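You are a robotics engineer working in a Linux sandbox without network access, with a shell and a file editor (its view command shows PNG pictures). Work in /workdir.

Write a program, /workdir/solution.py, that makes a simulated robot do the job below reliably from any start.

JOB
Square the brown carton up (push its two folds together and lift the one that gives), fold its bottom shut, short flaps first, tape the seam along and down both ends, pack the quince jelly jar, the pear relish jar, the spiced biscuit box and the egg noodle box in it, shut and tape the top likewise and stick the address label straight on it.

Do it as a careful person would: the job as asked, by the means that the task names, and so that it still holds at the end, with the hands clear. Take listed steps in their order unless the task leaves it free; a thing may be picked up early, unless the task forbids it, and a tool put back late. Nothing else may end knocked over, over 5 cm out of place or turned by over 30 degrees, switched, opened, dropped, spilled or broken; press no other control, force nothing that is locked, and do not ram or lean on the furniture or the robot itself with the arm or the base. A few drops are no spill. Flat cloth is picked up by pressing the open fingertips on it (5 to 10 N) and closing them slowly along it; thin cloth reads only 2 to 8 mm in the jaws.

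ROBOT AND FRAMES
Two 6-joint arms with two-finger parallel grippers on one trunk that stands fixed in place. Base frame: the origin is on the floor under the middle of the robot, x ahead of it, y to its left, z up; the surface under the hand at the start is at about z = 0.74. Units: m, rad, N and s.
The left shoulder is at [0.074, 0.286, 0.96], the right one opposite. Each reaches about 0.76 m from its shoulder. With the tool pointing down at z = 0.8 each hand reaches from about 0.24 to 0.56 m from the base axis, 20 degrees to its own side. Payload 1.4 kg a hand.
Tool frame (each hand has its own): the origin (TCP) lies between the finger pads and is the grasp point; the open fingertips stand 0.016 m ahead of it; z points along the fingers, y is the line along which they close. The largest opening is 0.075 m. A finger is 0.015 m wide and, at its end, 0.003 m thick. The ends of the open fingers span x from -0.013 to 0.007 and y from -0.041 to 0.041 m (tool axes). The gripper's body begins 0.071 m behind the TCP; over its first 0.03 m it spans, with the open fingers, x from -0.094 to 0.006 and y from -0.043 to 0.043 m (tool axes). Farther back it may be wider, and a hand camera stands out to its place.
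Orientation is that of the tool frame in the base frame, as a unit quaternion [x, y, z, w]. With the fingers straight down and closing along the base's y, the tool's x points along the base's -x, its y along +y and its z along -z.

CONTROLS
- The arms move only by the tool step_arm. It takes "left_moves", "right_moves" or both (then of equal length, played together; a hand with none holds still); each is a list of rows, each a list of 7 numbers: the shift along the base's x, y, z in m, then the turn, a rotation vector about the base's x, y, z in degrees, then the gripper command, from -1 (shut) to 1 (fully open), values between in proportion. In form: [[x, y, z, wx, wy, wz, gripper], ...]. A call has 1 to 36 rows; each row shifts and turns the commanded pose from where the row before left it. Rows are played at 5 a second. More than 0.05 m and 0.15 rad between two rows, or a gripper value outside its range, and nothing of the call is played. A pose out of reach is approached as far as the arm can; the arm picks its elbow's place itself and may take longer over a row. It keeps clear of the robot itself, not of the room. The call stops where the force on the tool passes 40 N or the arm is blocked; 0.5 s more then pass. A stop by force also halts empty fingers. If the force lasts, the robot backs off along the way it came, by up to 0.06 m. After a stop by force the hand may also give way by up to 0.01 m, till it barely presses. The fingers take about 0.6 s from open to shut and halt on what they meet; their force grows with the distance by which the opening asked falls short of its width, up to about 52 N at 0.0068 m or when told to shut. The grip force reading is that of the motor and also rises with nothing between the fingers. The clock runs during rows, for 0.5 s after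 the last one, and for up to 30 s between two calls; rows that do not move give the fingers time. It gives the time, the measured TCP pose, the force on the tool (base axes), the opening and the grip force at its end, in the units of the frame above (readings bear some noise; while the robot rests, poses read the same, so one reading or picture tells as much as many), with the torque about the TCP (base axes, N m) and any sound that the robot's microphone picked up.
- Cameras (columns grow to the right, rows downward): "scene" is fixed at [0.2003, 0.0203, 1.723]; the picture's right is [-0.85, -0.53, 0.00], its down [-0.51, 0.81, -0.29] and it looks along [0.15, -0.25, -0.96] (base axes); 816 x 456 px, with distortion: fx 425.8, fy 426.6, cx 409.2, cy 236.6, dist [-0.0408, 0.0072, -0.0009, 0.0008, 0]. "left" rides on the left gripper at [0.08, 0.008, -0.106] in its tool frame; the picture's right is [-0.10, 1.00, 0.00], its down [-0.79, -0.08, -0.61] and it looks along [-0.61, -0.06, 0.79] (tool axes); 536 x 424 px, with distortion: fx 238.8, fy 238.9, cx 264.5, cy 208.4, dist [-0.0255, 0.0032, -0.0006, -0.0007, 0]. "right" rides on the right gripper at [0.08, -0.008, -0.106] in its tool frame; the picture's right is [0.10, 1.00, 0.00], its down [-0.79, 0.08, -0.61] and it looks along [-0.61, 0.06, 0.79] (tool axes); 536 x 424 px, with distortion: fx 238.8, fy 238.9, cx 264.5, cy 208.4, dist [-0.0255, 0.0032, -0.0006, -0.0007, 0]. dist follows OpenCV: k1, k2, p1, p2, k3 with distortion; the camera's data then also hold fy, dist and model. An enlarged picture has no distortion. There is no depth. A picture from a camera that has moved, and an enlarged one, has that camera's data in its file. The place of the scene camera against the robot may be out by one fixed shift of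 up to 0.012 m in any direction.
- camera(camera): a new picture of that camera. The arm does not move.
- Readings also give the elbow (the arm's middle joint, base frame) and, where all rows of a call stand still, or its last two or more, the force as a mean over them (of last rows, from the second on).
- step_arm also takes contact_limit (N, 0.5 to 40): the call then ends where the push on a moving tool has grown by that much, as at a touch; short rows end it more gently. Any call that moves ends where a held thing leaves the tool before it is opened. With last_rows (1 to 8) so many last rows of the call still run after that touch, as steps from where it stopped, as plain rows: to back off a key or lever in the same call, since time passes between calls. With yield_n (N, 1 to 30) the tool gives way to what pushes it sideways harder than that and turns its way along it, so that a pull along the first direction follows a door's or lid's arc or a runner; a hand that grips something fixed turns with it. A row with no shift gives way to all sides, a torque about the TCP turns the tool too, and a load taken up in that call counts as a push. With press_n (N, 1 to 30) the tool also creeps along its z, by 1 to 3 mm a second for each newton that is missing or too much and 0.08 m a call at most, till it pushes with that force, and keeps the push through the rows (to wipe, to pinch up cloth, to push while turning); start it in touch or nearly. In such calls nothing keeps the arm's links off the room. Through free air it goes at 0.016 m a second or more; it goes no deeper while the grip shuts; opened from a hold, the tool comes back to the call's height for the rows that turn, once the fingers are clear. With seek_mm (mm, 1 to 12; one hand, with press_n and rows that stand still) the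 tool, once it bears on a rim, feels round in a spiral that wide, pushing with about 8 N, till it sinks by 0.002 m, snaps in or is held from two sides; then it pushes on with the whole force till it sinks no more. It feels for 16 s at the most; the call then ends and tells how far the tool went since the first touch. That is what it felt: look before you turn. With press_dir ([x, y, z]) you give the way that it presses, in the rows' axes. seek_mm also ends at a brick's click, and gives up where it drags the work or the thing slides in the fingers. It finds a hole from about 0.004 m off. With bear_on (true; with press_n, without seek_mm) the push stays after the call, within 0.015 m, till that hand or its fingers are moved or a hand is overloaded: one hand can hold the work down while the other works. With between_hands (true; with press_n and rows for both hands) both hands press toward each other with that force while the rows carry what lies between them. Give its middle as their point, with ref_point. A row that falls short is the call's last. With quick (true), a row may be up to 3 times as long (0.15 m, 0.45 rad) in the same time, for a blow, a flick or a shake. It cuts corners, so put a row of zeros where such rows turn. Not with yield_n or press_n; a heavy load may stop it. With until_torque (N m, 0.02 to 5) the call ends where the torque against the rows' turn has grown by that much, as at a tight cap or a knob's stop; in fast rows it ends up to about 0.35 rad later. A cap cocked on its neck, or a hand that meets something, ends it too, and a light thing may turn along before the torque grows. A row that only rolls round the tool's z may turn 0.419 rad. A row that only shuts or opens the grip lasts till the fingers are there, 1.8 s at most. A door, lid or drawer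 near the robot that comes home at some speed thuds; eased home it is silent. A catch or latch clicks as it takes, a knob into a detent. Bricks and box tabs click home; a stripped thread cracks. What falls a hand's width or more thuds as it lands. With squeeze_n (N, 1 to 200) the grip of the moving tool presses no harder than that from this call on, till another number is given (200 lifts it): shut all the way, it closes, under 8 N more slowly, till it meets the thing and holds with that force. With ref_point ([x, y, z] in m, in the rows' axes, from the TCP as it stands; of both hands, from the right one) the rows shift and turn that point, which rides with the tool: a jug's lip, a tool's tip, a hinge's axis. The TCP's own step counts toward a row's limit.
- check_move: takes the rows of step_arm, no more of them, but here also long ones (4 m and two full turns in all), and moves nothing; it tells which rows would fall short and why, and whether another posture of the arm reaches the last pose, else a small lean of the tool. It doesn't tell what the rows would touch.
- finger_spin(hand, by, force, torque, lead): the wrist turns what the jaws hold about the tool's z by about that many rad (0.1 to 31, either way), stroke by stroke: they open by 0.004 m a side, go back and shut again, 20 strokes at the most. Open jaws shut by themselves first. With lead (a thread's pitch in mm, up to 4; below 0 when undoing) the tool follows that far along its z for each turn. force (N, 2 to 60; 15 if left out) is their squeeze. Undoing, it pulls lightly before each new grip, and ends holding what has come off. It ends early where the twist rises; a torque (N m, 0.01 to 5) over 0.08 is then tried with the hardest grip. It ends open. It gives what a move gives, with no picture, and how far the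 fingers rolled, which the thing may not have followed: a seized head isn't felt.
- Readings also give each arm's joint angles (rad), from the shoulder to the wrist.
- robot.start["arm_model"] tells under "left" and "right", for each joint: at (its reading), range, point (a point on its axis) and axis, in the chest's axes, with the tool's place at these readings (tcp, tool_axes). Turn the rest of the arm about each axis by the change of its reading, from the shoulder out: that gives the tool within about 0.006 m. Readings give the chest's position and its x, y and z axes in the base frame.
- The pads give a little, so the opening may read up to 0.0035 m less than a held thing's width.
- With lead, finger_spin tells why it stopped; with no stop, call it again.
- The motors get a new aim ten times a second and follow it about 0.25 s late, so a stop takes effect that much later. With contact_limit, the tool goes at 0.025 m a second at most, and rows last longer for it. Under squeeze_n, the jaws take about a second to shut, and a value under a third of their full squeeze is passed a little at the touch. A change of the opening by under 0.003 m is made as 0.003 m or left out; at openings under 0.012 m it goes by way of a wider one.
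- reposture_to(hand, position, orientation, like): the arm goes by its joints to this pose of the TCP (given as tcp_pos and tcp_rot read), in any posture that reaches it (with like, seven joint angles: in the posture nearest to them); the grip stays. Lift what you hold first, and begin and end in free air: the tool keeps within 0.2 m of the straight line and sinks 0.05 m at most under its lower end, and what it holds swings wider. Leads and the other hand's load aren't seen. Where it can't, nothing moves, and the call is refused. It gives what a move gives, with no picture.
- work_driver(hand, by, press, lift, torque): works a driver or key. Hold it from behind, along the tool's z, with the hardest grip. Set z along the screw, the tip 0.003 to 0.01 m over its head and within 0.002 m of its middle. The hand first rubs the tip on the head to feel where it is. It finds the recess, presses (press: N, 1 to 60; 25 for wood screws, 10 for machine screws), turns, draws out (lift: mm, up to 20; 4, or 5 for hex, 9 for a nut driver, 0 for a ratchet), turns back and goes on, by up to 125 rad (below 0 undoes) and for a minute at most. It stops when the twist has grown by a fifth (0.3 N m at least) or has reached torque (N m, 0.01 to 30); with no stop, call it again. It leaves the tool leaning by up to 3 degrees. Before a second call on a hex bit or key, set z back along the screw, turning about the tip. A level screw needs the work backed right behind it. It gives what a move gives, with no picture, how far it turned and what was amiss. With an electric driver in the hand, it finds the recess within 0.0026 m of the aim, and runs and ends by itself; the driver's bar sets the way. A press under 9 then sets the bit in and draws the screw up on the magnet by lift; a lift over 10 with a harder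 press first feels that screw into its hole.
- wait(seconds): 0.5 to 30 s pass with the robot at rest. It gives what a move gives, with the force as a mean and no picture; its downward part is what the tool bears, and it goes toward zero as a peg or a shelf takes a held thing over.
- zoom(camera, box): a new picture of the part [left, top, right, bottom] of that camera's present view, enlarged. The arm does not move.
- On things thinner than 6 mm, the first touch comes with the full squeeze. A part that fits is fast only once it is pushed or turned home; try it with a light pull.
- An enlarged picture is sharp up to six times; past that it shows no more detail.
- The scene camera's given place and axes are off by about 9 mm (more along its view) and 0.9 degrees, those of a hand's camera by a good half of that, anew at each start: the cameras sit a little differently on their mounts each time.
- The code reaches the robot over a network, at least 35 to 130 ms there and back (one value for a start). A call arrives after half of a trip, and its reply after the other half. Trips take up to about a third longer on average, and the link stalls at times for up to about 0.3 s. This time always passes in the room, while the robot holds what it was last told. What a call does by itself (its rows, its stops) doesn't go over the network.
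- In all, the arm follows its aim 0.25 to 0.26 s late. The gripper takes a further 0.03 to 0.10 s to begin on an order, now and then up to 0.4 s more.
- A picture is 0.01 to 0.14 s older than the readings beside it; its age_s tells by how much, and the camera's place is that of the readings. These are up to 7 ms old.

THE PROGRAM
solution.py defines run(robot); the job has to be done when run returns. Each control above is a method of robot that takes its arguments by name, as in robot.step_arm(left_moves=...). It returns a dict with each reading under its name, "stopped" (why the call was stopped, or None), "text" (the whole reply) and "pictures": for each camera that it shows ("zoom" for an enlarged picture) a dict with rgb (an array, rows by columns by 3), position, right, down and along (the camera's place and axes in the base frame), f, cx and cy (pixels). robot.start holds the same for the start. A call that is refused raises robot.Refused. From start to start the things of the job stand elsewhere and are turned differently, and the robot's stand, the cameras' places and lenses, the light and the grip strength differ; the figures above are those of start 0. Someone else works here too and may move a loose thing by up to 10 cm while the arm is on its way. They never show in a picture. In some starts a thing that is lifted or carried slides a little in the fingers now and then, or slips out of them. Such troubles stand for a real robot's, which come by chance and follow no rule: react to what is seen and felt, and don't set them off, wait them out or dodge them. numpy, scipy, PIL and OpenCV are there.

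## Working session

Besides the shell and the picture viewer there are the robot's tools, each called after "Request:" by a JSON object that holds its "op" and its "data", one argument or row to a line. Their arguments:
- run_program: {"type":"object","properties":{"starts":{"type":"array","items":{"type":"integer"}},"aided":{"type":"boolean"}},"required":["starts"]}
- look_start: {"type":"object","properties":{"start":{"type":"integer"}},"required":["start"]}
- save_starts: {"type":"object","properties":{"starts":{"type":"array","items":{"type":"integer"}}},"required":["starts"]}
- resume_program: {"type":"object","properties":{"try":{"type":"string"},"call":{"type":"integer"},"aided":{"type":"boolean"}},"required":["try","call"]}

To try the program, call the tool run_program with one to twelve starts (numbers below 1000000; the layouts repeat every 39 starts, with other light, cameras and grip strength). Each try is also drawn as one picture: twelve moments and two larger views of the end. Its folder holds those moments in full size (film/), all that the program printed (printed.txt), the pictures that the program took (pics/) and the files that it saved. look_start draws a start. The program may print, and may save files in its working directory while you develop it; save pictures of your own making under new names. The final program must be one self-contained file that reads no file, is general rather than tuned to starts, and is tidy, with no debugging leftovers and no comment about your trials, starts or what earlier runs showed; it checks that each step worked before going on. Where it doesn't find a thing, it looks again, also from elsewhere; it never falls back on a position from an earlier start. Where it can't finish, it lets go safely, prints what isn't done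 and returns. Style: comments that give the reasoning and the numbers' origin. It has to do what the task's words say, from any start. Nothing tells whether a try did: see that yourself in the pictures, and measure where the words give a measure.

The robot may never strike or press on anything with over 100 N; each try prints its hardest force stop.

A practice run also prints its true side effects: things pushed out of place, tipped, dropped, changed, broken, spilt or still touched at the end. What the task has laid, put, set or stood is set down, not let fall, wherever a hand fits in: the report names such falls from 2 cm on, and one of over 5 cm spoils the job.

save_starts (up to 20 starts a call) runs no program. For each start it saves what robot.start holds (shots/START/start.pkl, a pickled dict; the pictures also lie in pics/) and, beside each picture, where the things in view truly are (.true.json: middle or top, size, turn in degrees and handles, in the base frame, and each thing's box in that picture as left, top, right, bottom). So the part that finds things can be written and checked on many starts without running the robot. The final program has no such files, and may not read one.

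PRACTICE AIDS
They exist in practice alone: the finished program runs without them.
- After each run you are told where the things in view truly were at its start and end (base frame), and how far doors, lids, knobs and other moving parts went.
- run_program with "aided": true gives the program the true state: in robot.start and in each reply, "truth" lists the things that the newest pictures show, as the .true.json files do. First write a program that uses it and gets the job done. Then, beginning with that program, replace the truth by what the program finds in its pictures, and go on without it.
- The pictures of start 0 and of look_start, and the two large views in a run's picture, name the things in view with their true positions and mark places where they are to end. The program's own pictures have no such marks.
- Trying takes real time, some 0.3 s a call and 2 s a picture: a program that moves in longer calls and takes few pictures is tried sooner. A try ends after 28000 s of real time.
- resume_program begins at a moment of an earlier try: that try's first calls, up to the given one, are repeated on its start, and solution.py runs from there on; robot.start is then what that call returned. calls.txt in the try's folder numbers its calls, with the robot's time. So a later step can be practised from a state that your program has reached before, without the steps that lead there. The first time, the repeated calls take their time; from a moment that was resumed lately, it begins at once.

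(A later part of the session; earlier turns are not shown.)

```bash
cd /workdir; cat src/h_square.py; head -60 runs/059_start50/log.txt | cut -c1-260
```

```text
# ---------------------------------------------------------------- squaring the carton up
# Flat, the creases hold against more than a hand can push. So the left fold is backed by the
# parts board, the left hand pins the lower layer down, and the right one pushes and lifts.

def lower_wall(carton):
    """The frame on the table under the wall that a lying carton rests on; y points away from the robot."""
    return level(*(carton.flap("near", 0) @ (-DEEP / 2 * Z))[:2], heading(carton.pose.R[:, 0]), TABLE)


def beside_board(shop):
    """Where the lower wall lies with its fold at the board, and room for the left hand before it.

    If the card leaves too little of that, the carton is turned off the board's edge and goes as far
    out as the card lets it. The board then backs its near corner, and the card keeps it from swinging."""
    edge = shop.board.pose.R[:, 0] * -np.sign(shop.board.pose.R[1, 0])
    along = level(*(shop.board.pose.p + (0.105 + LONG) * edge)[:2], heading(edge), TABLE)
    out = along.R[:, 1] / along.R[0, 1]
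    along = along + out * (max(0.465, shop.front(along.p[1]) + 0.15) - along.p[0])

    def overrun(wall):
        corners = wall @ [(x, DEEP / 2 + FLAP, 0) for x in (-LONG, LONG + 2 * WIDE)]
        return (shop.card.pose.inv() @ corners)[:, 0].max() if shop.card.pose else -9

    def pin_room(wall):
        carton = shop.carton.but(pose=wall @ lower_wall(shop.carton).inv() @ shop.carton.pose)
        return shop.rank(shop.left, pin_options(shop, carton), mate=False)[0]

    if overrun(along) < -0.012:
        return along
    turned = [along.turned(rot(Z, -by), along @ vec(-LONG, -DEEP / 2 - FLAP, 0)) for by in (4, 8, 12, 16)]
    walls = [along - out * min(overrun(along) + 0.012, 0.026), *(wall - out * overrun(wall) for wall in turned)]
    return max(walls, key=lambda wall: min(0.2, pin_room(wall)))


def slide_to_board(shop):
    """Drag the flat carton under a fingertip till its left fold lies along the board."""
    rig, right, aim = shop.rig, shop.right, beside_board(shop)
    for tries in range(7):
        wall = lower_wall(shop.carton)
        off = aim.inv() @ wall
        askew = heading(off.R[:, 0])
        if abs(askew) < 4 + tries and off.p[0] < 0.014 and abs(off.p[1]) < 0.008 + 0.003 * tries:
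            return
        # Held toward the corner that trails, it swings round when the other meets the board.
        spot = vec(-0.03, -0.035 * np.sign(askew), 0.011)
        start, end = wall @ spot, aim @ (spot - 0.012 * X)
        options = []
        for R in (lean(bearing(right, start), tilt, roll) for tilt in (5, 15, 25, 35) for roll in range(-90, 91, 45)):
            options.append((R, [(at_point(point, R, foremost(R, -Z)), 0) for point in (start, end, end + 0.1 * Z)]))
        R = shop.choose(right, options)
        low = foremost(R, -Z)
        shop.go(right, at_point(start + 0.04 * Z, R, low), grip=0)
        if shop.carton_moved(right):
            continue
        rig.move(right, at_point(start, R, low), step=0.012)
        rig.move(right, right.target, force=-7 * Z, rows=2)
        rig.move(right, at_point(end, R, low), force=-7 * Z + 1.5 * unit(end - start), step=0.008)
        rig.move(right, at_point(aim @ spot, R, low), rows=3)
        rig.move(right, right.target + 0.1 * Z)
        shop.carton = shop.carton.but(pose=aim @ wall.inv() @ shop.carton.pose)
        shop.see_carton(right, shift=0.015)
    raise Trouble("the flat carton does not slide to the board")


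def overlap(R, ahead):
    """How far closed fingertips that slide on the table reach over the edge of a sheet when they meet it."""
    face = np.array([[x, y, TIP[2]] for x in np.linspace(-0.008, 0.006, 29) for y in np.linspace(-0.003, 0.003, 13)]) @ R.T
    return (face @ ahead).max() - (face @ ahead)[face[:, 2] < face[:, 2].min() + SHEET].max()


def pin_options(shop, carton):
    """The left hand's holds on the lower long flap. While the carton is flat, only the 4 mm are
    free by which that juts out under the short flap, and the fingertips are wedged onto these."""
    wall = lower_wall(carton)
    flat, ahead = carton.skew > 70, wall.R[:, 1]
    edge = wall @ (vec(0.02, -DEEP / 2 - FLAP, 0) if flat else vec(0.035, 0.012 - DEEP / 2 - FLAP, SHEET))
    swept = [shape for skew in (70, 45, 20, 0) for shape in (carton.resting(skew).leaf(side) for side in ("left", "far"))]
    holds = []
    for azimuth in range(-60, 11, 10):
        for R in (lean(heading(ahead) + azimuth, tilt, roll) for tilt in range(25, 61, 5) for roll in range(-180, 180, 5 if flat else 30)):
            # With its straight edge lowermost, a finger does not ride up onto the sheet.
            if not flat or R[2, 0] > 0 and 0.002 < overlap(R, ahead) < 0.0036:
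                low = foremost(R, -Z)
                contact = edge - ahead * ((R @ (foremost(R, ahead) - low)) @ ahead - overlap(R, ahead))
                # Short of the edge the hand stands more upright, so that the wrist comes no nearer to the body.
                holds.append((at_point(contact, R, low), at_point(contact - 0.011 * ahead, rot(wall.R[:, 0], -3) @ R, low), low))
    # Where the room is tight, the rising flaps may brush the hand: they give way at their creases.
    for brush in np.arange(0, 0.021, 0.005):
        flaps = moved(Pose(brush * ahead), swept)
        options = [(hold, [(hold[0], 0, *flaps), (hold[1], 0)]) for hold in holds]
        if shop.rank(shop.left, options, mate=False)[0] > 0.2:
            break
    return options


def pin_lower_flap(shop):
    """Press the left fingertips on the lower long flap, and return the pose from which they came."""
    rig, left = shop.rig, shop.left
    flat, ahead = shop.carton.skew > 70, lower_wall(shop.carton).R[:, 1]
    pose, short, low = shop.choose(left, pin_options(shop, shop.carton))
    shop.go(left, short + 0.025 * Z, grip=0)
    if flat:
        rig.move(left, short, step=0.008)
        rig.settle(left)
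        rig.play({left: left.line(pose + 0.004 * ahead, rows=5)}, {left: [(low, 1.5 * ahead - 1.5 * Z)]})
    else:
        rig.move(left, pose + 0.006 * Z, pose, step=0.008)
    rig.play({left: [left.goal] * 3}, {left: (low, 3 * ahead - 5 * Z if flat else -8 * Z)})
    return short


def push_folds(shop):
    """Push the right fold toward the left one and up, with the pad of a leaning finger."""
    rig, left, right = shop.rig, shop.left, shop.right
    wall, opened = lower_wall(shop.carton), 90 - shop.carton.skew
    along, ahead = wall.R[:, 0], wall.R[:, 1]

    def fold(angle):
        return wall @ vec(LONG + 2 * WIDE * cos(angle) + SHEET * sin(angle), -0.015,
                          SHEET + 2 * WIDE * sin(angle) - SHEET * cos(angle))

    seat = min(0.016, fold(opened)[2] - TABLE - 0.002)  # the pad reaches so far past the fold
    options = []
    for forward_tilt in (0, 10, 20, 30):
        for side_tilt in (20, 28):
            R = rot(along, forward_tilt) @ axes(-Z * cos(side_tilt) - along * sin(side_tilt), x=-ahead)
            pad = vec(0.006 if forward_tilt else 0, np.sign(R[:, 1] @ along) * WIDEST / 2, TIP[2] - seat)
            options.append(((R, pad), [(at_point(fold(angle) + gap * along, R, pad), WIDEST)
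                                       for angle, gap in ((opened, 0.012), (45, 0), (96, 0))]))
    R, pad = shop.choose(right, options, shop.room(shop.gun_board), mate=False)
    shop.go(right, at_point(fold(opened) + 0.012 * along + 0.03 * Z, R, pad), grip=WIDEST)
    rig.move(right, at_point(fold(opened) + 0.012 * along, R, pad), step=0.01)
    rig.settle(right)
    first = 4 if opened < 8 else 1
    rig.play({right: right.line(at_point(fold(opened) - 0.003 * along, R, pad), rows=6)},
             {right: (pad, -first * along - 1.5 * (opened < 8) * Z)})
    shop.see_carton(left, skew=2)
    shop.maybe = [shop.carton.resting(skew) for skew in (40, 25, 55, 70, 85)]
    short = pin_lower_flap(shop)
    start = right.pose @ pad - fold(opened)
    # The creases yield at about 0.4 N m in all; the board slides at 7.5 N.
    angles = np.r_[opened, opened, opened, steps(opened, 40, 3), steps(max(opened, 40), 96, 5)]
    forces = [(pad, -np.interp(angle, (25, 45, 65, 92), (7, 4.8, 3, 1.8)) * along) for angle in angles]
    rig.play({right: [right.solve(at_point(start + fold(angle), R, pad)) for angle in angles]}, {right: forces})
    rig.robot.wait(seconds=6)  # a crease takes a set only by and by
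    shop.note("pushed")
    rig.move(right, *(at_point(start + fold(angle) + gap * along, R, pad) for angle, gap in ((75, 0.01), (60, 0.025), (55, 0.05))),
             step=0.012)
    rig.play({left: left.line(short + 0.01 * Z, short + 0.04 * Z, step=0.012),
              right: right.line(right.target + 0.08 * Z + 0.03 * along)})


def open_carton(shop):
    """Open the flat carton so far that it can stand; it springs back by some 40 degrees."""
    for _ in range(4):
        if shop.carton.skew < 48:
            break
        if shop.carton.skew > 75:
            slide_to_board(shop)
        push_folds(shop)
        shop.see_carton(guesses=shop.maybe, skew=6)
        shop.see_carton(shop.right, skew=3)
    if shop.carton.skew > 56:
        raise Trouble("the flat carton does not open")
    shop.park(shop.left)
[36 64s] == ck survey
[36 64s] choose r 1.40 #1/20 az=7 tilt=5 x=[-0.8  0.6 -0.1] 0.0s  <slide_to_board:1611>
[39 90s] SEE q=0.62 n=2 0s d=[-2. -0.] p=[ 0.349 -0.364  0.746] yaw=-63.9 skew=88.0 folds=[0, 0, 0, 0] |  <carton_moved:1559>
[46 100s] SEE q=0.70 n=2 0s d=[-9. -5.] p=[ 0.418 -0.273  0.746] yaw=-83.7 skew=88.0 folds=[0, 0, 0, 0] |  <slide_to_board:1622>
[46 100s] choose r 1.40 #12/20 az=19 tilt=25 x=[-0.9 -0.3 -0.4] 0.0s  <slide_to_board:1611>
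[49 104s] SEE q=0.65 n=2 0s d=[ 0. -3.] p=[ 0.418 -0.276  0.746] yaw=-83.9 skew=88.0 folds=[0, 0, 0, 0] |  <carton_moved:1559>
[56 111s] SEE q=0.71 n=2 0s d=[-4.  5.] p=[ 0.424 -0.267  0.746] yaw=-86.2 skew=88.0 folds=[0, 0, 0, 0] |  <slide_to_board:1622>
[56 111s] choose r 1.40 #4/8 az=51 tilt=28 x=[-0.9 -0.1 -0.3] 0.0s  <push_folds:1691>
[64 120s] SEE q=0.68 n=2 0s d=[3. 3.] p=[ 0.427 -0.264  0.746] yaw=-85.8 skew=88.0 folds=[0, 0, 0, 0] |  <push_folds:1698>
[64 120s] choose l 0.41 #144/301 az=-16 tilt=30 x=[0.6 0.8 0.2] 0.2s s1:J3 0.05, s0:touch7 0.005, s0:J3 0.09 <pin_lower_flap:1661>
[75 152s] NOTE pushed  l: F=[ 4.   0.5 -5.7] err=[-7. -3. -1.] w=0.0000 r: F=[ 1.4  7.5 -7.5] err=[ 16. -25.  17.] w=0.0749 
[76 156s] TROUBLE 262, in line |     path += [self.solve(start.toward(end, k / count)) for k in range(1, count + 1)] |              ~~~~~~~~~~^^^^^^^^^^^^^^^^^^^^^^^^^^^^^^ |   File "solution.py", line 254, in solve |     raise Trouble(f"the {self.name} hand c
[77 156s] NOTE trouble  l: F=[ 4.1  0.6 -5.9] err=[-8. -4. -2.] w=0.0000 r: F=[ 0.1  0.1 -0.1] err=[-1. -1.  0.] w=0.0749 
[84 171s] SEE q=0.77 n=2 1s d=[ 5. -2.] p=[ 0.432 -0.266  0.747] yaw=-85.6 skew=87.2 folds=[-1, 2, 7, -1] |  <take_stock:2986>
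[84 171s] choose l 1.40 #31/60 az=-57 tilt=45 x=[-0.4  0.6 -0.7] 0.0s  <face:1429>
[88 178s] SEE q=0.75 n=3 1s d=[-0. -0.] p=[ 0.431 -0.266  0.747] yaw=-85.6 skew=87.4 folds=[-4, 3, 9, -3] |  <take_stock:2989>
[90 178s] FIND the biscuit box q=0.85 [  0.435  -0.031 103.905] moved [-1.  2. -1.] <find_goods:2733>
[91 178s] FIND the noodle box q=0.88 [  0.409   0.076 104.522] moved [-1.  4.  1.] <find_goods:2733>
[92 178s] FIND a jar q=0.62 [0.493 0.087 0.   ] moved [-1.  4.  0.] <find_goods:2733>
[94 178s] FIND a jar q=0.63 [ 0.516 -0.006  0.   ] moved [-1.  5.  0.] <find_goods:2733>
[97 190s] choose r 1.40 #4/8 az=51 tilt=28 x=[-0.9 -0.1 -0.3] 0.0s  <push_folds:1691>
[103 202s] SEE q=0.63 n=2 0s d=[3. 3.] p=[ 0.434 -0.263  0.745] yaw=-85.8 skew=88.8 folds=[-4, 3, 9, -3] |  <push_folds:1698>
[103 202s] choose l 0.60 #151/301 az=-16 tilt=35 x=[0.5 0.9 0.1] 0.1s s1:mate 0.007, s1:touch-1 0.007, s1:chest+12 0.011 <pin_lower_flap:1661>
[114 233s] NOTE pushed  l: F=[ 3.8  0.7 -5.7] err=[-6. -4. -1.] w=0.0000 r: F=[ 0.9  7.7 -6.6] err=[ 14. -27.  19.] w=0.0749 
[119 238s] SEE q=0.60 n=3 1s d=[2. 1.] p=[ 0.436 -0.262  0.746] yaw=-84.0 skew=87.8 folds=[-4, 3, 9, -3] |  <open_carton:1722>
[122 238s] SEE q=0.60 n=3 0s d=[0. 1.] p=[ 0.436 -0.261  0.747] yaw=-83.8 skew=87.4 folds=[-4, 3, 9, -3] |  <open_carton:1723>
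[122 238s] choose r 1.00 #0/20 az=20 tilt=5 x=[-0.3  0.9 -0. ] 0.0s  <slide_to_board:1611>
[126 249s] SEE q=0.58 n=3 0s d=[2. 0.] p=[ 0.439 -0.26   0.747] yaw=-85.1 skew=87.4 folds=[-4, 3, 9, -3] |  <carton_moved:1559>
[134 256s] SEE q=0.59 n=3 0s d=[ 5. 10.] p=[ 0.436 -0.259  0.747] yaw=-84.5 skew=87.4 folds=[-4, 3, 9, -3] |  <slide_to_board:1622>
[134 256s] choose r 1.40 #4/8 az=52 tilt=28 x=[-0.9 -0.1 -0.3] 0.0s  <push_folds:1691>
[143 266s] SEE q=0.58 n=3 0s d=[ 3. -0.] p=[ 0.439 -0.259  0.745] yaw=-83.4 skew=88.8 folds=[-4, 3, 9, -3] |  <push_folds:1698>
[143 266s] choose l 0.58 #150/301 az=-13 tilt=35 x=[0.5 0.8 0.2] 0.1s s0:touch7 0.007, s1:J3 0.09, s0:J3 0.12 <pin_lower_flap:1661>
[153 292s] NOTE pushed  l: F=[ 4.2  0.6 -6.1] err=[-7. -4. -2.] w=0.0000 r: F=[ 0.4  7.4 -6.8] err=[ 21. -26.  21.] w=0.0749 
[158 297s] SEE q=0.60 n=3 1s d=[2. 1.] p=[ 0.44  -0.258  0.747] yaw=-84.8 skew=87.3 folds=[-4, 3, 9, -3] |  <open_carton:1722>
[161 297s] SEE q=0.59 n=3 0s d=[ 0. -0.] p=[ 0.441 -0.258  0.746] yaw=-84.9 skew=87.7 folds=[-4, 3, 9, -3] |  <open_carton:1723>
[161 297s] choose r 0.96 #0/20 az=20 tilt=5 x=[-0.3  0.9 -0. ] 0.0s  <slide_to_board:1611>
[165 308s] SEE q=0.56 n=3 0s d=[ 3. -0.] p=[ 0.443 -0.258  0.746] yaw=-85.9 skew=87.7 folds=[-4, 3, 9, -3] |  <carton_moved:1559>
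[167 311s]    SHORT  right hand out of reach, approached as far as the arm can: row 1 (row 1: the arm would meet the other arm; short by 0.004 m and 0.017 rad) right joints allow a turn about the tool's z of: [0.524, 0.0] chest position: [0.0001, 0.0, 0.9598] 
[167 311s] TROUBLE ^^^^^^^^^^^^^^^^^^^^^^^^^^^^^^^^^^^^^^^^^^^^^^^^^^^^^^^^^^^ |               None if grip is None else {arm: grip}, **options) |               ^^^^^^^^^^^^^^^^^^^^^^^^^^^^^^^^^^^^^^^^^^^^^^^^^ |   File "solution.py", line 346, in play |     r
[168 311s] NOTE trouble  l: F=[ 1.1 -0.5 -0.6] err=[-1. -3.  2.] w=0.0000 r: F=[-0.  0. -0.] err=[0. 0. 0.] w=0.0000 
[171 315s]    SHORT ] left hand out of reach, approached as far as the arm can: row 2 (row 2: the arm would meet the other arm; short by 0.008 m and 0.0 rad) right_tcp_pos: [0.439, -0.175, 0.7625] right_tcp_rot: [0.61, 0.792, 0.014, 0.004] right_force: [-1.0, 
[172 316s]    SHORT ] left hand out of reach, approached as far as the arm can: row 1 (row 1: the arm would meet the other arm; short by 0.013 m and 0.017 rad) right_tcp_pos: [0.439, -0.175, 0.7624] right_tcp_rot: [0.61, 0.792, 0.014, 0.004] right_force: [-1.0
[173 317s]    SHORT ] left hand out of reach, approached as far as the arm can: row 1 (row 1: the arm would meet the other arm; short by 0.014 m and 0.0 rad) right_tcp_pos: [0.439, -0.175, 0.7624] right_tcp_rot: [0.61, 0.792, 0.014, 0.004] right_force: [-0.1, 
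[175 319s]    AIM left [-0.5 -0.2  0.1 -1.2  0.  -0.4] time_s: 319.2 left_tcp_pos: [0.3228, -0.2031, 0.8467] left_tcp_rot: [0.842, 0.451, 0.189, 0.23] left
[178 333s]    AIM right [ 0.7 -0.7 -1.2 -1.4  0.2  0.3] time_s: 333.1 left_tcp_pos: [0.1963, 0.4965, 1.0402] left_tcp_rot: [-0.458, 0.878, 0.064, 0.121] lef
[181 337s] SEE q=0.77 n=2 1s d=[-8. -8.] p=[ 0.435 -0.266  0.747] yaw=-81.6 skew=87.1 folds=[-2, 4, 9, -1] |  <take_stock:2986>
[181 337s] choose l 1.40 #31/60 az=-56 tilt=45 x=[-0.4  0.6 -0.7] 0.0s  <face:1429>
[185 345s] SEE q=0.75 n=3 1s d=[0. 1.] p=[ 0.435 -0.265  0.747] yaw=-81.7 skew=87.1 folds=[-3, 4, 8, -2] |  <take_stock:2989>
[187 345s] FIND the biscuit box q=0.86 [  0.434  -0.028 103.882] moved [-1.  2. -0.] <find_goods:2733>
[188 345s] FIND the noodle box q=0.87 [  0.409   0.079 102.933] moved [-0.  2. -2.] <find_goods:2733>
[189 345s] FIND a jar q=0.62 [0.492 0.089 0.   ] moved [-1.  2.  0.] <find_goods:2733>
[191 345s] FIND a jar q=0.64 [ 0.515 -0.005  0.   ] moved [-1.  2.  0.] <find_goods:2733>
[194 356s] choose r 1.40 #12/20 az=20 tilt=25 x=[-0.9 -0.3 -0.4] 0.0s  <slide_to_board:1611>
[197 366s] SEE q=0.59 n=2 0s d=[-0.  0.] p=[ 0.435 -0.265  0.747] yaw=-81.6 skew=87.1 folds=[-3, 4, 8, -2] |  <carton_moved:1559>
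[204 372s] SEE q=0.65 n=2 0s d=[11. -3.] p=[ 0.439 -0.272  0.747] yaw=-81.7 skew=87.1 folds=[-3, 4, 8, -2] |  <slide_to_board:1622>
[204 372s] choose r 1.40 #12/20 az=18 tilt=25 x=[-0.9 -0.3 -0.4] 0.0s  <slide_to_board:1611>
[207 374s] SEE q=0.57 n=2 0s d=[-0. -0.] p=[ 0.439 -0.272  0.747] yaw=-82.0 skew=87.1 folds=[-3, 4, 8, -2] |  <carton_moved:1559>
[214 381s] SEE q=0.65 n=2 0s d=[ 9. 10.] p=[ 0.437 -0.259  0.747] yaw=-81.8 skew=87.1 folds=[-3, 4, 8, -2] |  <slide_to_board:1622>
[214 381s] choose r 1.40 #12/20 az=20 tilt=25 x=[-0.9 -0.3 -0.4] 0.0s  <slide_to_board:1611>
[217 383s] SEE q=0.56 n=2 0s d=[-1.  2.] p=[ 0.436 -0.257  0.747] yaw=-82.1 skew=87.1 folds=[-3, 4, 8, -2] |  <carton_moved:1559>
```

```bash
cd /workdir; sed -n 61,140p runs/059_start50/log.txt | grep -v "FIND\|face:" | cut -c1-210 | awk '/ck open_carton/{print; exit} {print}'; echo; cat runs/056_start50/printed.txt | cut -c1-150; grep -v "FIND\|face:" runs/056_start50/log.txt | awk '/ck open_carton/{print; exit} {print}' | grep "NOTE pushed\|choose l\|SHORT\|open_carton" | cut -c1-200
```

```text
[224 389s] SEE q=0.62 n=2 0s d=[12.  3.] p=[ 0.439 -0.264  0.747] yaw=-82.3 skew=87.1 folds=[-3, 4, 8, -2] |  <slide_to_board:1622>
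[224 389s] choose r 1.40 #4/8 az=55 tilt=28 x=[-0.9 -0.1 -0.3] 0.0s  <push_folds:1691>
[232 398s] SEE q=0.65 n=2 0s d=[3. 8.] p=[ 0.442 -0.256  0.745] yaw=-82.7 skew=88.7 folds=[-3, 4, 8, -2] |  <push_folds:1698>
[232 398s] choose l 0.34 #150/301 az=-13 tilt=35 x=[0.5 0.9 0.2] 0.1s s1:J3 0.06, s0:touch7 0.007, s0:J3 0.10 <pin_lower_flap:1661>
[243 429s] NOTE pushed  l: F=[ 3.7  0.9 -5.2] err=[-6. -2. -1.] w=0.0000 r: F=[ 0.4 12.9 -8.8] err=[ 38. -65.  28.] w=0.0749 
[248 434s] SEE q=0.69 n=3 1s d=[0. 4.] p=[ 0.443 -0.252  0.746] yaw=-83.3 skew=87.6 folds=[-3, 4, 8, -2] |  <open_carton:1722>
[251 434s] SEE q=0.68 n=3 0s d=[ 0. -1.] p=[ 0.443 -0.253  0.746] yaw=-83.4 skew=87.9 folds=[-3, 4, 8, -2] |  <open_carton:1723>
[251 434s] choose r 0.65 #0/20 az=21 tilt=5 x=[-0.4  0.9 -0. ] 0.0s s1:mate 0.010, s0:mate 0.011, s0:J6 0.55 <slide_to_board:1611>
[255 445s] SEE q=0.59 n=3 0s d=[ 4. -0.] p=[ 0.446 -0.253  0.746] yaw=-84.1 skew=87.9 folds=[-3, 4, 8, -2] |  <carton_moved:1559>
[263 452s] SEE q=0.63 n=3 0s d=[9. 5.] p=[ 0.44  -0.264  0.746] yaw=-82.0 skew=87.9 folds=[-3, 4, 8, -2] |  <slide_to_board:1622>
[263 452s] choose r 0.63 #0/20 az=19 tilt=5 x=[-0.3  0.9 -0. ] 0.0s s1:mate 0.009, s0:mate 0.011, s1:J6 0.54 <slide_to_board:1611>
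[267 454s] SEE q=0.62 n=3 0s d=[-0. -1.] p=[ 0.44  -0.265  0.746] yaw=-82.2 skew=87.9 folds=[-3, 4, 8, -2] |  <carton_moved:1559>
[275 460s] SEE q=0.59 n=3 0s d=[13.  6.] p=[ 0.441 -0.264  0.746] yaw=-81.8 skew=87.9 folds=[-3, 4, 8, -2] |  <slide_to_board:1622>
[275 460s] choose r 0.63 #0/20 az=19 tilt=5 x=[-0.3  0.9 -0. ] 0.0s s1:mate 0.009, s0:mate 0.011, s1:J6 0.54 <slide_to_board:1611>
[279 463s] SEE q=0.59 n=3 0s d=[-1. -2.] p=[ 0.44  -0.266  0.746] yaw=-82.3 skew=87.9 folds=[-3, 4, 8, -2] |  <carton_moved:1559>
[287 469s] SEE q=0.62 n=3 0s d=[14.  7.] p=[ 0.441 -0.264  0.746] yaw=-81.9 skew=87.9 folds=[-3, 4, 8, -2] |  <slide_to_board:1622>
[287 469s] choose r 1.40 #4/8 az=55 tilt=28 x=[-0.9 -0.1 -0.3] 0.0s  <push_folds:1691>
[296 479s] SEE q=0.54 n=3 0s d=[ 1. 11.] p=[ 0.442 -0.253  0.746] yaw=-82.0 skew=87.7 folds=[-3, 4, 8, -2] |  <push_folds:1698>
[296 479s] choose l 0.24 #150/301 az=-12 tilt=35 x=[0.5 0.9 0.2] 0.1s s1:J3 0.05, s0:touch7 0.007, s0:J3 0.08 <pin_lower_flap:1661>
[306 503s] NOTE pushed  l: F=[ 4.4  1.1 -6.4] err=[-10.  -4.  -2.] w=0.0000 r: F=[-0.2 12.7 -8.2] err=[ 39. -63.  27.] w=0.0749 
[307 506s] TROUBLE 262, in line |     path += [self.solve(start.toward(end, k / count)) for k in range(1, count + 1)] |              ~~~~~~~~~~^^^^^^^^^^^^^^^^^^^^^^^^^^^^^^ |   File "solution.py", line 254, in
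[308 506s] NOTE trouble  l: F=[ 4.2  1.2 -6.1] err=[-9. -4. -2.] w=0.0000 r: F=[ 0.3  0.2 -0.6] err=[-2. -2. -1.] w=0.0749 
[315 522s] SEE q=0.81 n=2 1s d=[1. 5.] p=[ 0.443 -0.249  0.747] yaw=-81.3 skew=87.3 folds=[-1, 5, 4, -2] |  <take_stock:2986>
[319 529s] SEE q=0.77 n=3 1s d=[0. 0.] p=[ 0.443 -0.248  0.746] yaw=-81.3 skew=87.7 folds=[-2, 4, 6, -3] |  <take_stock:2989>
[328 540s] choose r 1.40 #12/20 az=21 tilt=25 x=[-0.8 -0.3 -0.4] 0.0s  <slide_to_board:1611>
[331 550s] SEE q=0.58 n=2 0s d=[ 0. -0.] p=[ 0.443 -0.248  0.746] yaw=-81.2 skew=87.7 folds=[-2, 4, 6, -3] |  <carton_moved:1559>
[338 557s] SEE q=0.62 n=2 0s d=[15. -0.] p=[ 0.443 -0.269  0.746] yaw=-80.1 skew=87.7 folds=[-2, 4, 5, -3] |  <slide_to_board:1622>
[338 557s] choose r 1.40 #12/20 az=19 tilt=25 x=[-0.9 -0.3 -0.4] 0.0s  <slide_to_board:1611>
[341 559s] SEE q=0.61 n=2 0s d=[-1.  3.] p=[ 0.443 -0.266  0.746] yaw=-80.2 skew=87.7 folds=[-2, 4, 6, -3] |  <carton_moved:1559>
[348 566s] SEE q=0.62 n=2 0s d=[13.  5.] p=[ 0.441 -0.261  0.746] yaw=-80.1 skew=87.7 folds=[-2, 4, 6, -3] |  <slide_to_board:1622>
[348 566s] choose r 1.40 #12/20 az=20 tilt=25 x=[-0.9 -0.3 -0.4] 0.0s  <slide_to_board:1611>
[351 568s] SEE q=0.58 n=2 0s d=[ 1. -4.] p=[ 0.442 -0.264  0.746] yaw=-80.1 skew=87.7 folds=[-2, 4, 6, -3] |  <carton_moved:1559>
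[358 574s] SEE q=0.67 n=2 0s d=[15.  8.] p=[ 0.443 -0.265  0.746] yaw=-80.2 skew=87.7 folds=[-2, 4, 6, -3] |  <slide_to_board:1622>
[358 574s] choose r 1.40 #12/20 az=19 tilt=25 x=[-0.9 -0.3 -0.4] 0.0s  <slide_to_board:1611>
[361 576s] SEE q=0.58 n=2 0s d=[ 0. -2.] p=[ 0.443 -0.267  0.746] yaw=-80.2 skew=87.7 folds=[-2, 4, 6, -3] |  <carton_moved:1559>
[368 582s] SEE q=0.64 n=2 0s d=[16.  6.] p=[ 0.443 -0.266  0.746] yaw=-80.0 skew=87.7 folds=[-2, 4, 6, -3] |  <slide_to_board:1622>
[368 582s] choose r 1.40 #12/20 az=19 tilt=25 x=[-0.9 -0.3 -0.4] 0.0s  <slide_to_board:1611>
[371 584s] SEE q=0.58 n=2 0s d=[ 0. -2.] p=[ 0.444 -0.268  0.746] yaw=-80.3 skew=87.7 folds=[-2, 4, 6, -3] |  <carton_moved:1559>
[378 590s] SEE q=0.64 n=2 0s d=[16.  5.] p=[ 0.444 -0.266  0.746] yaw=-80.3 skew=87.7 folds=[-2, 4, 5, -3] |  <slide_to_board:1622>
[378 590s] choose r 1.39 #6/8 az=46 tilt=36 x=[-0.9 -0.1 -0.5] 0.0s  <push_folds:1691>
[386 600s] SEE q=0.67 n=2 0s d=[-0. 14.] p=[ 0.443 -0.252  0.744] yaw=-81.5 skew=89.3 folds=[-2, 4, 5, -3] |  <push_folds:1698>
[386 600s] choose l 0.36 #149/301 az=-11 tilt=35 x=[0.5 0.8 0.2] 0.1s s0:touch7 0.006, s1:J3 0.09, s0:J3 0.11 <pin_lower_flap:1661>
[397 630s] NOTE pushed  l: F=[ 5.   0.5 -6.7] err=[-10.  -4.  -2.] w=0.0000 r: F=[-1.1 11.1 -7.8] err=[ 49. -54.  38.] w=0.0749 
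[402 636s] SEE q=0.72 n=3 1s d=[1. 3.] p=[ 0.445 -0.249  0.746] yaw=-80.8 skew=88.2 folds=[-2, 4, 5, -3] |  <open_carton:1722>
[405 636s] SEE q=0.71 n=3 0s d=[ 1. -0.] p=[ 0.445 -0.249  0.746] yaw=-80.8 skew=88.3 folds=[-2, 4, 5, -3] |  <open_carton:1723>
[405 636s] choose r 0.82 #0/20 az=21 tilt=5 x=[-0.4  0.9 -0. ] 0.0s s0:mate 0.012, s1:mate 0.012, s0:J6 0.55 <slide_to_board:1611>
[409 650s] SEE q=0.66 n=3 0s d=[-0. -1.] p=[ 0.445 -0.25   0.746] yaw=-80.7 skew=88.3 folds=[-2, 4, 6, -3] |  <carton_moved:1559>
[411 653s]    SHORT  right hand out of reach, approached as far as the arm can: row 2 (row 2: the arm would meet the other arm; short by 0.008 m and 0.017 rad) right joints allow a turn about the tool's z of: [
[411 653s] TROUBLE ^^^^^^^^^^^^^^^^^^^^^^^^^^^^^^^^^^^^^^^^^^^^^^^^^^^^^^^^^^^ |               None if grip is None else {arm: grip}, **options) |               ^^^^^^^^^^^^^^^^^^^^^^^^^^^^^^^^^^^^^^^^^^^^^^^^^
[412 653s] NOTE trouble  l: F=[-0.8  0.7  1.6] err=[ -3.   3. -10.] w=0.0000 r: F=[ 0. -0.  0.] err=[0. 0. 0.] w=0.0000 
[421 675s]    AIM right [-0.  -0.5  0.  -0.6 -0.8 -0.2] time_s: 675.1 left_tcp_pos: [0.194, 0.4976, 1.0399] left_tcp_rot: [-0.461, 0.877, 0.065, 0.119] left
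[424 680s] SEE q=0.80 n=2 1s d=[-6.  0.] p=[ 0.439 -0.249  0.747] yaw=-77.5 skew=87.1 folds=[-2, 6, 3, -2] |  <take_stock:2986>
[428 687s] SEE q=0.78 n=3 1s d=[-0.  0.] p=[ 0.438 -0.249  0.746] yaw=-77.5 skew=88.0 folds=[-2, 4, 6, -2] |  <take_stock:2989>
[437 698s] choose r 1.40 #12/20 az=22 tilt=25 x=[-0.8 -0.3 -0.4] 0.0s  <slide_to_board:1611>
[440 709s] SEE q=0.64 n=2 0s d=[ 0. -1.] p=[ 0.439 -0.251  0.746] yaw=-77.5 skew=87.9 folds=[-2, 4, 6, -2] |  <carton_moved:1559>
[447 715s] SEE q=0.68 n=2 0s d=[18.  1.] p=[ 0.446 -0.269  0.746] yaw=-79.2 skew=88.0 folds=[-2, 4, 6, -2] |  <slide_to_board:1622>
[447 715s] choose r 1.40 #12/20 az=19 tilt=25 x=[-0.9 -0.3 -0.4] 0.0s  <slide_to_board:1611>
[450 717s] SEE q=0.64 n=2 0s d=[-1.  1.] p=[ 0.446 -0.268  0.746] yaw=-79.4 skew=88.0 folds=[-2, 4, 6, -2] |  <carton_moved:1559>
[457 724s] SEE q=0.66 n=2 0s d=[16.  7.] p=[ 0.443 -0.26   0.746] yaw=-79.3 skew=88.0 folds=[-2, 4, 6, -2] |  <slide_to_board:1622>
[457 724s] choose r 1.40 #12/20 az=20 tilt=25 x=[-0.9 -0.3 -0.4] 0.0s  <slide_to_board:1611>
[460 726s] SEE q=0.61 n=2 0s d=[ 0. -2.] p=[ 0.444 -0.263  0.746] yaw=-79.3 skew=88.0 folds=[-2, 4, 6, -2] |  <carton_moved:1559>
[467 732s] SEE q=0.65 n=2 0s d=[18.  5.] p=[ 0.445 -0.266  0.746] yaw=-78.8 skew=88.0 folds=[-2, 4, 6, -2] |  <slide_to_board:1622>
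[467 732s] choose r 1.40 #12/20 az=19 tilt=25 x=[-0.9 -0.3 -0.4] 0.0s  <slide_to_board:1611>
[470 734s] SEE q=0.60 n=2 0s d=[ 0. -2.] p=[ 0.445 -0.269  0.746] yaw=-79.2 skew=88.0 folds=[-2, 4, 6, -2] |  <carton_moved:1559>
[477 740s] SEE q=0.67 n=2 0s d=[16. 10.] p=[ 0.444 -0.261  0.746] yaw=-78.9 skew=88.0 folds=[-2, 4, 6, -2] |  <slide_to_board:1622>
[477 740s] choose r 1.40 #12/20 az=20 tilt=25 x=[-0.9 -0.3 -0.4] 0.0s  <slide_to_board:1611>
[480 742s] SEE q=0.61 n=2 0s d=[ 1. -3.] p=[ 0.445 -0.264  0.746] yaw=-79.1 skew=88.0 folds=[-2, 4, 6, -2] |  <carton_moved:1559>
[487 749s] SEE q=0.71 n=2 0s d=[16. 11.] p=[ 0.444 -0.262  0.746] yaw=-78.8 skew=88.0 folds=[-2, 4, 6, -2] |  <slide_to_board:1622>
[487 749s] choose r 1.40 #12/20 az=20 tilt=25 x=[-0.9 -0.3 -0.4] 0.0s  <slide_to_board:1611>
[490 751s] SEE q=0.62 n=2 0s d=[ 1. -3.] p=[ 0.445 -0.265  0.746] yaw=-79.0 skew=88.0 folds=[-2, 4, 6, -2] |  <carton_moved:1559>

open_carton: the flat carton does not open
open_carton: a pose was out of reach
open_carton: a pose was out of reach
open_carton: a pose was out of reach
open_carton: a pose was out of reach
open_carton: a pose was out of reach
Not done: square the carton up; fold its bottom shut; tape its bottom; turn it over; pack the goods; fold its top shut; tape its top; put the tape gun
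call 557 t=962
[64 119s] choose l 0.23 #100/602 az=-36 tilt=40 x=[-0.4  0.7 -0.6] 0.2s s0:touch7 0.003, s0:touch5 0.003, s1:mate 0.005 <pin_lower_flap:1599>
[74 151s] NOTE pushed  l: F=[ 4.1 -0.  -5.9] err=[-5. -0. -0.] w=0.0000 r: F=[ 0.8 15.6 -9.4] err=[ 36. -76.  22.] w=0.0749  C=[0.425, -0.186, 0.797] yaw=-76 tilt=35 bbf=2 btf=0 bw=178 fbf=-0 ftf=0 lb
[79 156s] SEE q=0.59 n=3 1s d=[5. 3.] p=[ 0.4   -0.264  0.746] yaw=-79.1 skew=88.1 folds=[0, 0, 0, 0] |  C=[0.43, -0.203, 0.742] yaw=-82 tilt=0 bbf=1 bw=178 fbf=1 lbf=-0 ltf=-1 lw=2 rbf=-0 rw=2 <open_
[82 156s] SEE q=0.60 n=3 0s d=[-0. -1.] p=[ 0.399 -0.265  0.745] yaw=-78.9 skew=88.3 folds=[0, 0, 0, 0] |  C=[0.43, -0.203, 0.742] yaw=-82 tilt=0 bbf=1 bw=178 fbf=1 lbf=-0 ltf=-1 lw=2 rbf=-0 rw=2 <ope
[88 164s] choose l 0.57 #163/602 az=-28 tilt=40 x=[-0.3  0.8 -0.6] 0.2s s0:touch7 0.007, s0:touch5 0.007, s1:mate 0.009 <pin_lower_flap:1599>
[97 188s] NOTE pushed  l: F=[ 3.4  0.6 -5.1] err=[-4.  0. -0.] w=0.0000 r: F=[ 0.3 14.4 -9.4] err=[ 38. -69.  26.] w=0.0749  C=[0.434, -0.181, 0.797] yaw=-77 tilt=36 bbf=0 btf=-0 bw=178 fbf=-0 lbf=-0 
[102 193s] SEE q=0.64 n=3 1s d=[2. 2.] p=[ 0.403 -0.261  0.746] yaw=-79.1 skew=88.2 folds=[0, 0, 0, 0] |  C=[0.434, -0.201, 0.742] yaw=-82 tilt=0 bbf=-0 bw=178 fbf=1 lbf=-0 ltf=-1 lw=2 rbf=0 rw=2 <ope
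[105 193s] SEE q=0.62 n=3 0s d=[-0. -0.] p=[ 0.403 -0.261  0.746] yaw=-79.1 skew=88.1 folds=[0, 0, 0, 0] |  C=[0.434, -0.201, 0.742] yaw=-82 tilt=0 bbf=-0 bw=178 fbf=1 lbf=-0 ltf=-1 lw=2 rbf=0 rw=2 <o
[114 204s] choose l 0.57 #163/602 az=-28 tilt=40 x=[-0.3  0.8 -0.6] 0.3s s0:touch7 0.007, s0:touch5 0.007, s1:chest+12 0.015 <pin_lower_flap:1599>
[123 228s] NOTE pushed  l: F=[ 3.5  0.5 -5.1] err=[-4. -0. -0.] w=0.0000 r: F=[ 0.  14.4 -9. ] err=[ 39. -70.  26.] w=0.0749  C=[0.437, -0.17, 0.807] yaw=-78 tilt=44 bbf=-0 btf=-1 bw=178 fbf=-0 ftf=1 
[128 233s] SEE q=0.57 n=3 1s d=[ 1. -2.] p=[ 0.406 -0.261  0.746] yaw=-82.0 skew=87.6 folds=[0, 0, 0, 0] |  C=[0.44, -0.203, 0.742] yaw=-85 tilt=0 bbf=-1 bw=178 fbf=1 lbf=-1 ltf=-1 lw=2 rbf=1 rw=2 <op
[131 233s] SEE q=0.57 n=3 0s d=[ 0. -0.] p=[ 0.406 -0.261  0.746] yaw=-82.0 skew=87.7 folds=[0, 0, 0, 0] |  C=[0.44, -0.203, 0.742] yaw=-85 tilt=0 bbf=-1 bw=178 fbf=1 lbf=-1 ltf=-1 lw=2 rbf=1 rw=2 <op
[137 240s] choose l 0.69 #235/602 az=-20 tilt=40 x=[-0.3  0.8 -0.5] 0.3s s0:touch5 0.008, s0:touch7 0.009, s1:chest+12 0.013 <pin_lower_flap:1599>
[147 268s] NOTE pushed  l: F=[ 3.6  0.5 -5.5] err=[-4. -2. -1.] w=0.0000 r: F=[-1.5  8.  -4.7] err=[ 28. -30.  19.] w=0.0749  C=[0.45, -0.165, 0.806] yaw=-78 tilt=43 bbf=-1 btf=-1 bw=178 fbf=0 ftf=1 l
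[152 273s] SEE q=0.60 n=3 1s d=[-0.  0.] p=[ 0.41  -0.259  0.746] yaw=-83.1 skew=87.8 folds=[0, 0, 0, 0] |  C=[0.445, -0.202, 0.742] yaw=-86 tilt=0 bbf=-0 bw=178 fbf=1 lbf=-0 ltf=-1 lw=2 rbf=1 rw=2 <o
[155 273s] SEE q=0.62 n=3 0s d=[-0.  0.] p=[ 0.41  -0.258  0.746] yaw=-83.1 skew=88.0 folds=[0, 0, 0, 0] |  C=[0.445, -0.202, 0.742] yaw=-86 tilt=0 bbf=-0 bw=178 fbf=1 lbf=-0 ltf=-1 lw=2 rbf=1 rw=2 <o
[155 273s] TROUBLE Traceback (most recent call last): |   File "solution.py", line 2803, in carry_out |     step(shop) |     ~~~~^^^^^^ |   File "solution.py", line 1663, in open_carton |     raise Tr
[193 330s] choose l 0.58 #163/602 az=-28 tilt=40 x=[-0.4  0.8 -0.6] 0.3s s0:touch5 0.007, s0:touch7 0.007, s0:black 0.013 <pin_lower_flap:1599>
[204 363s] NOTE pushed  l: F=[ 3.5  0.5 -5. ] err=[-3. -0. -1.] w=0.0000 r: F=[-1.3  9.2 -5. ] err=[ 29. -34.  19.] w=0.0749  C=[0.439, -0.165, 0.806] yaw=-78 tilt=43 bbf=-0 btf=-1 bw=178 fbf=-0 ftf=0
[209 368s] SEE q=0.64 n=3 1s d=[ 0. -2.] p=[ 0.406 -0.254  0.746] yaw=-80.6 skew=87.9 folds=[-2, 2, 5, -3] |  C=[0.44, -0.195, 0.742] yaw=-83 tilt=0 bbf=-0 bw=178 fbf=1 lbf=-1 ltf=-0 lw=2 rbf=1 rw=2 <
[212 368s] SEE q=0.65 n=3 0s d=[0. 0.] p=[ 0.407 -0.254  0.746] yaw=-80.6 skew=88.1 folds=[-2, 2, 5, -3] |  C=[0.44, -0.195, 0.742] yaw=-83 tilt=0 bbf=-0 bw=178 fbf=1 lbf=-1 ltf=-0 lw=2 rbf=1 rw=2 <op
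[221 379s] choose l 0.69 #235/602 az=-19 tilt=40 x=[-0.3  0.8 -0.5] 0.3s s0:touch5 0.008, s0:touch7 0.010, s1:chest+12 0.013 <pin_lower_flap:1599>
[231 406s] NOTE pushed  l: F=[ 3.3  0.7 -4.5] err=[-3.  0.  0.] w=0.0000 r: F=[-0.2  8.9 -7. ] err=[ 28. -33.  19.] w=0.0749  C=[0.443, -0.162, 0.806] yaw=-78 tilt=43 bbf=-0 btf=-1 bw=178 fbf=0 ftf=0 
[236 411s] SEE q=0.67 n=3 1s d=[ 1. -2.] p=[ 0.412 -0.251  0.746] yaw=-80.5 skew=88.0 folds=[-2, 2, 5, -3] |  C=[0.445, -0.192, 0.742] yaw=-83 tilt=0 bbf=-1 bw=178 fbf=1 lbf=-1 ltf=-0 lw=2 rbf=1 rw=2 
[239 411s] SEE q=0.67 n=3 0s d=[ 0. -0.] p=[ 0.412 -0.251  0.746] yaw=-80.5 skew=88.1 folds=[-2, 2, 5, -3] |  C=[0.445, -0.192, 0.742] yaw=-83 tilt=0 bbf=-1 bw=178 fbf=1 lbf=-1 ltf=-0 lw=2 rbf=1 rw=2 
[245 418s] choose l 0.69 #235/602 az=-19 tilt=40 x=[-0.3  0.8 -0.5] 0.3s s0:touch5 0.008, s0:touch7 0.010, s0:black 0.012 <pin_lower_flap:1599>
[255 442s] NOTE pushed  l: F=[ 3.7  0.3 -5.4] err=[-4.  0. -1.] w=0.0000 r: F=[ 0.3  8.7 -7.9] err=[ 24. -32.  21.] w=0.0749  C=[0.447, -0.16, 0.806] yaw=-78 tilt=43 bbf=-1 btf=-1 bw=178 fbf=1 ftf=0 l
[260 447s] SEE q=0.66 n=3 1s d=[ 1. -0.] p=[ 0.416 -0.247  0.746] yaw=-80.6 skew=87.9 folds=[-2, 2, 5, -3] |  C=[0.451, -0.189, 0.742] yaw=-83 tilt=0 bbf=-1 bw=178 fbf=1 lbf=-1 ltf=-0 lw=2 rbf=1 rw=2 
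[263 447s] SEE q=0.67 n=3 0s d=[ 0. -1.] p=[ 0.416 -0.248  0.746] yaw=-80.6 skew=88.0 folds=[-2, 2, 5, -3] |  C=[0.451, -0.189, 0.742] yaw=-83 tilt=0 bbf=-1 bw=178 fbf=1 lbf=-1 ltf=-0 lw=2 rbf=1 rw=2 
[264 452s]    SHORT  right hand out of reach, approached as far as the arm can: row 9 (row 9: the arm would meet the other arm; short by 0.011 m and 0.052 rad) right joints allow a turn about the tool
[304 513s] choose l 0.27 #235/602 az=-18 tilt=40 x=[-0.4  0.8 -0.5] 0.3s s1:mate 0.005, s1:touch-1 0.005, s0:touch5 0.008 <pin_lower_flap:1599>
[312 541s] NOTE pushed  l: F=[ 3.5  0.3 -5.3] err=[-2.  1. -1.] w=0.0000 r: F=[-0.5 14.3 -9.2] err=[ 41. -69.  27.] w=0.0749  C=[0.442, -0.167, 0.797] yaw=-77 tilt=36 bbf=-1 btf=-1 bw=178 fbf=-0 lbf=-
[317 546s] SEE q=0.59 n=3 1s d=[ 5. -1.] p=[ 0.414 -0.247  0.746] yaw=-80.1 skew=87.9 folds=[-2, 1, 4, -3] |  C=[0.447, -0.188, 0.742] yaw=-82 tilt=0 bbf=-0 bw=178 fbf=1 lbf=-1 ltf=-1 lw=2 rbf=1 rw=2 
[320 546s] SEE q=0.59 n=3 0s d=[ 1. -1.] p=[ 0.414 -0.248  0.746] yaw=-79.9 skew=88.1 folds=[-2, 1, 4, -3] |  C=[0.447, -0.188, 0.742] yaw=-82 tilt=0 bbf=-0 bw=178 fbf=1 lbf=-1 ltf=-1 lw=2 rbf=1 rw=2 
[321 550s]    SHORT  right hand out of reach, approached as far as the arm can: row 8 (row 8: the arm would meet the other arm; short by 0.017 m and 0.087 rad) right joints allow a turn about the tool
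[358 605s] choose l 0.58 #163/602 az=-27 tilt=40 x=[-0.4  0.7 -0.6] 0.3s s0:touch5 0.007, s0:touch7 0.008, s0:black 0.012 <pin_lower_flap:1599>
[367 635s] NOTE pushed  l: F=[ 3.5  0.4 -5.2] err=[-3.  1. -0.] w=0.0000 r: F=[-0.1 14.4 -9.7] err=[ 42. -68.  26.] w=0.0749  C=[0.44, -0.165, 0.795] yaw=-76 tilt=35 bbf=-0 btf=-1 bw=175 fbf=-0 lbf=-1
[372 640s] SEE q=0.66 n=3 1s d=[2. 2.] p=[ 0.41  -0.244  0.745] yaw=-77.0 skew=88.6 folds=[-3, 4, 0, -3] |  C=[0.439, -0.182, 0.742] yaw=-80 tilt=0 bbf=-0 bw=178 fbf=1 lbf=-1 ltf=-1 lw=2 rbf=0 rw=2 <o
[375 640s] SEE q=0.65 n=3 0s d=[ 0. -0.] p=[ 0.41  -0.244  0.745] yaw=-77.0 skew=88.5 folds=[-3, 4, 0, -3] |  C=[0.439, -0.182, 0.742] yaw=-80 tilt=0 bbf=-0 bw=178 fbf=1 lbf=-1 ltf=-1 lw=2 rbf=0 rw=2 
[381 648s] choose l 0.39 #235/602 az=-17 tilt=40 x=[-0.4  0.8 -0.5] 0.3s s0:touch5 0.008, s0:touch7 0.010, s1:chest+12 0.013 <pin_lower_flap:1599>
[391 675s] NOTE pushed  l: F=[ 4.2  0.1 -6. ] err=[-5. -0. -0.] w=0.0000 r: F=[-0.5 14.  -8.9] err=[ 41. -66.  26.] w=0.0749  C=[0.443, -0.16, 0.797] yaw=-76 tilt=36 bbf=-0 btf=-0 bw=178 fbf=1 lbf=-1 
[396 680s] SEE q=0.68 n=3 1s d=[ 1. -1.] p=[ 0.412 -0.242  0.745] yaw=-77.0 skew=88.8 folds=[-3, 4, 0, -3] |  C=[0.441, -0.179, 0.742] yaw=-80 tilt=0 bbf=0 bw=178 fbf=0 lbf=-0 ltf=-1 lw=2 rbf=0 rw=2 <
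[399 680s] SEE q=0.67 n=3 0s d=[-0.  0.] p=[ 0.412 -0.241  0.745] yaw=-77.1 skew=88.5 folds=[-3, 4, 0, -3] |  C=[0.441, -0.179, 0.742] yaw=-80 tilt=0 bbf=0 bw=178 fbf=0 lbf=-0 ltf=-1 lw=2 rbf=0 rw=2 <
[405 687s] choose l 0.39 #235/602 az=-17 tilt=40 x=[-0.4  0.8 -0.5] 0.3s s0:touch5 0.008, s0:touch7 0.010, s1:chest+12 0.014 <pin_lower_flap:1599>
[412 709s] NOTE pushed  l: F=[ 3.8  0.4 -5.4] err=[-4. -0. -1.] w=0.0000 r: F=[-0.4 14.1 -9.3] err=[ 42. -67.  27.] w=0.0749  C=[0.444, -0.158, 0.797] yaw=-75 tilt=36 bbf=0 btf=-0 bw=178 fbf=-0 lbf=-0
[417 714s] SEE q=0.45 n=3 4s d=[3. 0.] p=[ 0.415 -0.238  0.746] yaw=-78.6 skew=87.5 folds=[-3, 4, 0, -3] |  C=[0.446, -0.177, 0.745] yaw=-81 tilt=2 bbf=-0 bw=178 fbf=2 lbf=-1 ltf=-1 lw=2 rbf=0 rw=2 <o
[420 714s] SEE q=0.46 n=3 1s d=[0. 0.] p=[ 0.415 -0.238  0.746] yaw=-78.7 skew=87.7 folds=[-3, 4, 0, -3] |  C=[0.446, -0.177, 0.745] yaw=-81 tilt=2 bbf=-0 bw=178 fbf=2 lbf=-1 ltf=-1 lw=2 rbf=0 rw=2 <o
[421 721s]    SHORT  right hand out of reach, approached as far as the arm can: row 9 (row 9: the arm would meet the other arm; short by 0.023 m and 0.122 rad) right joints allow a turn about the tool
[459 777s] choose l 0.43 #163/602 az=-29 tilt=40 x=[-0.3  0.8 -0.6] 0.3s s1:mate 0.005, s1:touch-1 0.005, s0:touch5 0.007 <pin_lower_flap:1599>
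[468 808s] NOTE pushed  l: F=[ 3.2  0.4 -5. ] err=[-1.  1. -1.] w=0.0000 r: F=[-2.7  8.2 -3.3] err=[ 31. -29.  16.] w=0.0749  C=[0.434, -0.149, 0.807] yaw=-77 tilt=43 bbf=0 btf=-1 bw=178 fbf=0 lbf=-1 
[473 812s] SEE q=0.66 n=3 1s d=[8. 4.] p=[ 0.408 -0.237  0.746] yaw=-77.6 skew=88.1 folds=[-6, 0, 2, -2] |  C=[0.438, -0.176, 0.742] yaw=-80 tilt=0 bbf=0 bw=178 fbf=0 lbf=-0 ltf=-1 lw=2 rbf=0 rw=2 <op
[476 812s] SEE q=0.65 n=3 0s d=[ 0. -0.] p=[ 0.408 -0.237  0.746] yaw=-77.5 skew=88.2 folds=[-6, 0, 2, -2] |  C=[0.438, -0.176, 0.742] yaw=-80 tilt=0 bbf=0 bw=178 fbf=0 lbf=-0 ltf=-1 lw=2 rbf=0 rw=2 <
[482 820s] choose l 0.39 #235/602 az=-17 tilt=40 x=[-0.4  0.8 -0.5] 0.3s s0:touch5 0.008, s1:mate 0.009, s1:touch-1 0.009 <pin_lower_flap:1599>
[489 843s] NOTE pushed  l: F=[ 3.4  0.7 -4.9] err=[-3. -0. -0.] w=0.0000 r: F=[-2.5  9.  -3.7] err=[ 31. -33.  19.] w=0.0749  C=[0.438, -0.146, 0.806] yaw=-76 tilt=43 bbf=0 btf=-1 bw=178 fbf=-0 ftf=1 
[494 848s] SEE q=0.62 n=3 1s d=[ 3. -3.] p=[ 0.412 -0.236  0.745] yaw=-78.7 skew=88.4 folds=[-6, 0, 2, -2] |  C=[0.444, -0.175, 0.742] yaw=-82 tilt=0 bbf=-1 bw=178 fbf=1 lbf=-0 ltf=-1 lw=2 rbf=0 rw=2 
[497 848s] SEE q=0.63 n=3 0s d=[0. 1.] p=[ 0.413 -0.236  0.745] yaw=-78.7 skew=88.3 folds=[-6, 0, 2, -2] |  C=[0.444, -0.175, 0.742] yaw=-82 tilt=0 bbf=-1 bw=178 fbf=1 lbf=-0 ltf=-1 lw=2 rbf=0 rw=2 <o
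[498 853s]    SHORT  right hand out of reach, approached as far as the arm can: row 9 (row 9: the arm would meet the other arm; short by 0.016 m and 0.07 rad) right joints allow a turn about the tool'
[527 902s] choose l 0.59 #310/602 az=-8 tilt=40 x=[-0.4  0.8 -0.4] 0.3s s0:touch5 0.007, s0:touch7 0.010, s0:touch3 0.010 <pin_lower_flap:1599>
[537 932s] NOTE pushed  l: F=[ 2.6  0.9 -3.7] err=[-1.  2. -1.] w=0.0000 r: F=[-2.5  8.1 -3.6] err=[ 31. -28.  20.] w=0.0742  C=[0.455, -0.141, 0.804] yaw=-76 tilt=41 bbf=-1 btf=-1 bw=174 fbf=-0 ftf=1
[542 938s] SEE q=0.65 n=3 1s d=[5. 0.] p=[ 0.421 -0.231  0.745] yaw=-79.2 skew=88.7 folds=[-1, 3, 5, -3] |  C=[0.454, -0.171, 0.742] yaw=-82 tilt=0 bbf=-0 bw=178 fbf=1 lbf=-0 ltf=-0 lw=2 rbf=1 rw=2 <o
[545 938s] SEE q=0.65 n=3 0s d=[-0. -0.] p=[ 0.421 -0.231  0.745] yaw=-79.1 skew=88.6 folds=[-1, 3, 5, -3] |  C=[0.454, -0.171, 0.742] yaw=-82 tilt=0 bbf=-0 bw=178 fbf=1 lbf=-0 ltf=-0 lw=2 rbf=1 rw=2 
[546 942s]    SHORT  right hand out of reach, approached as far as the arm can: row 8 (row 8: the arm would meet the other arm; short by 0.02 m and 0.105 rad) right joints allow a turn about the tool'
[547 942s] == ck open_carton
```

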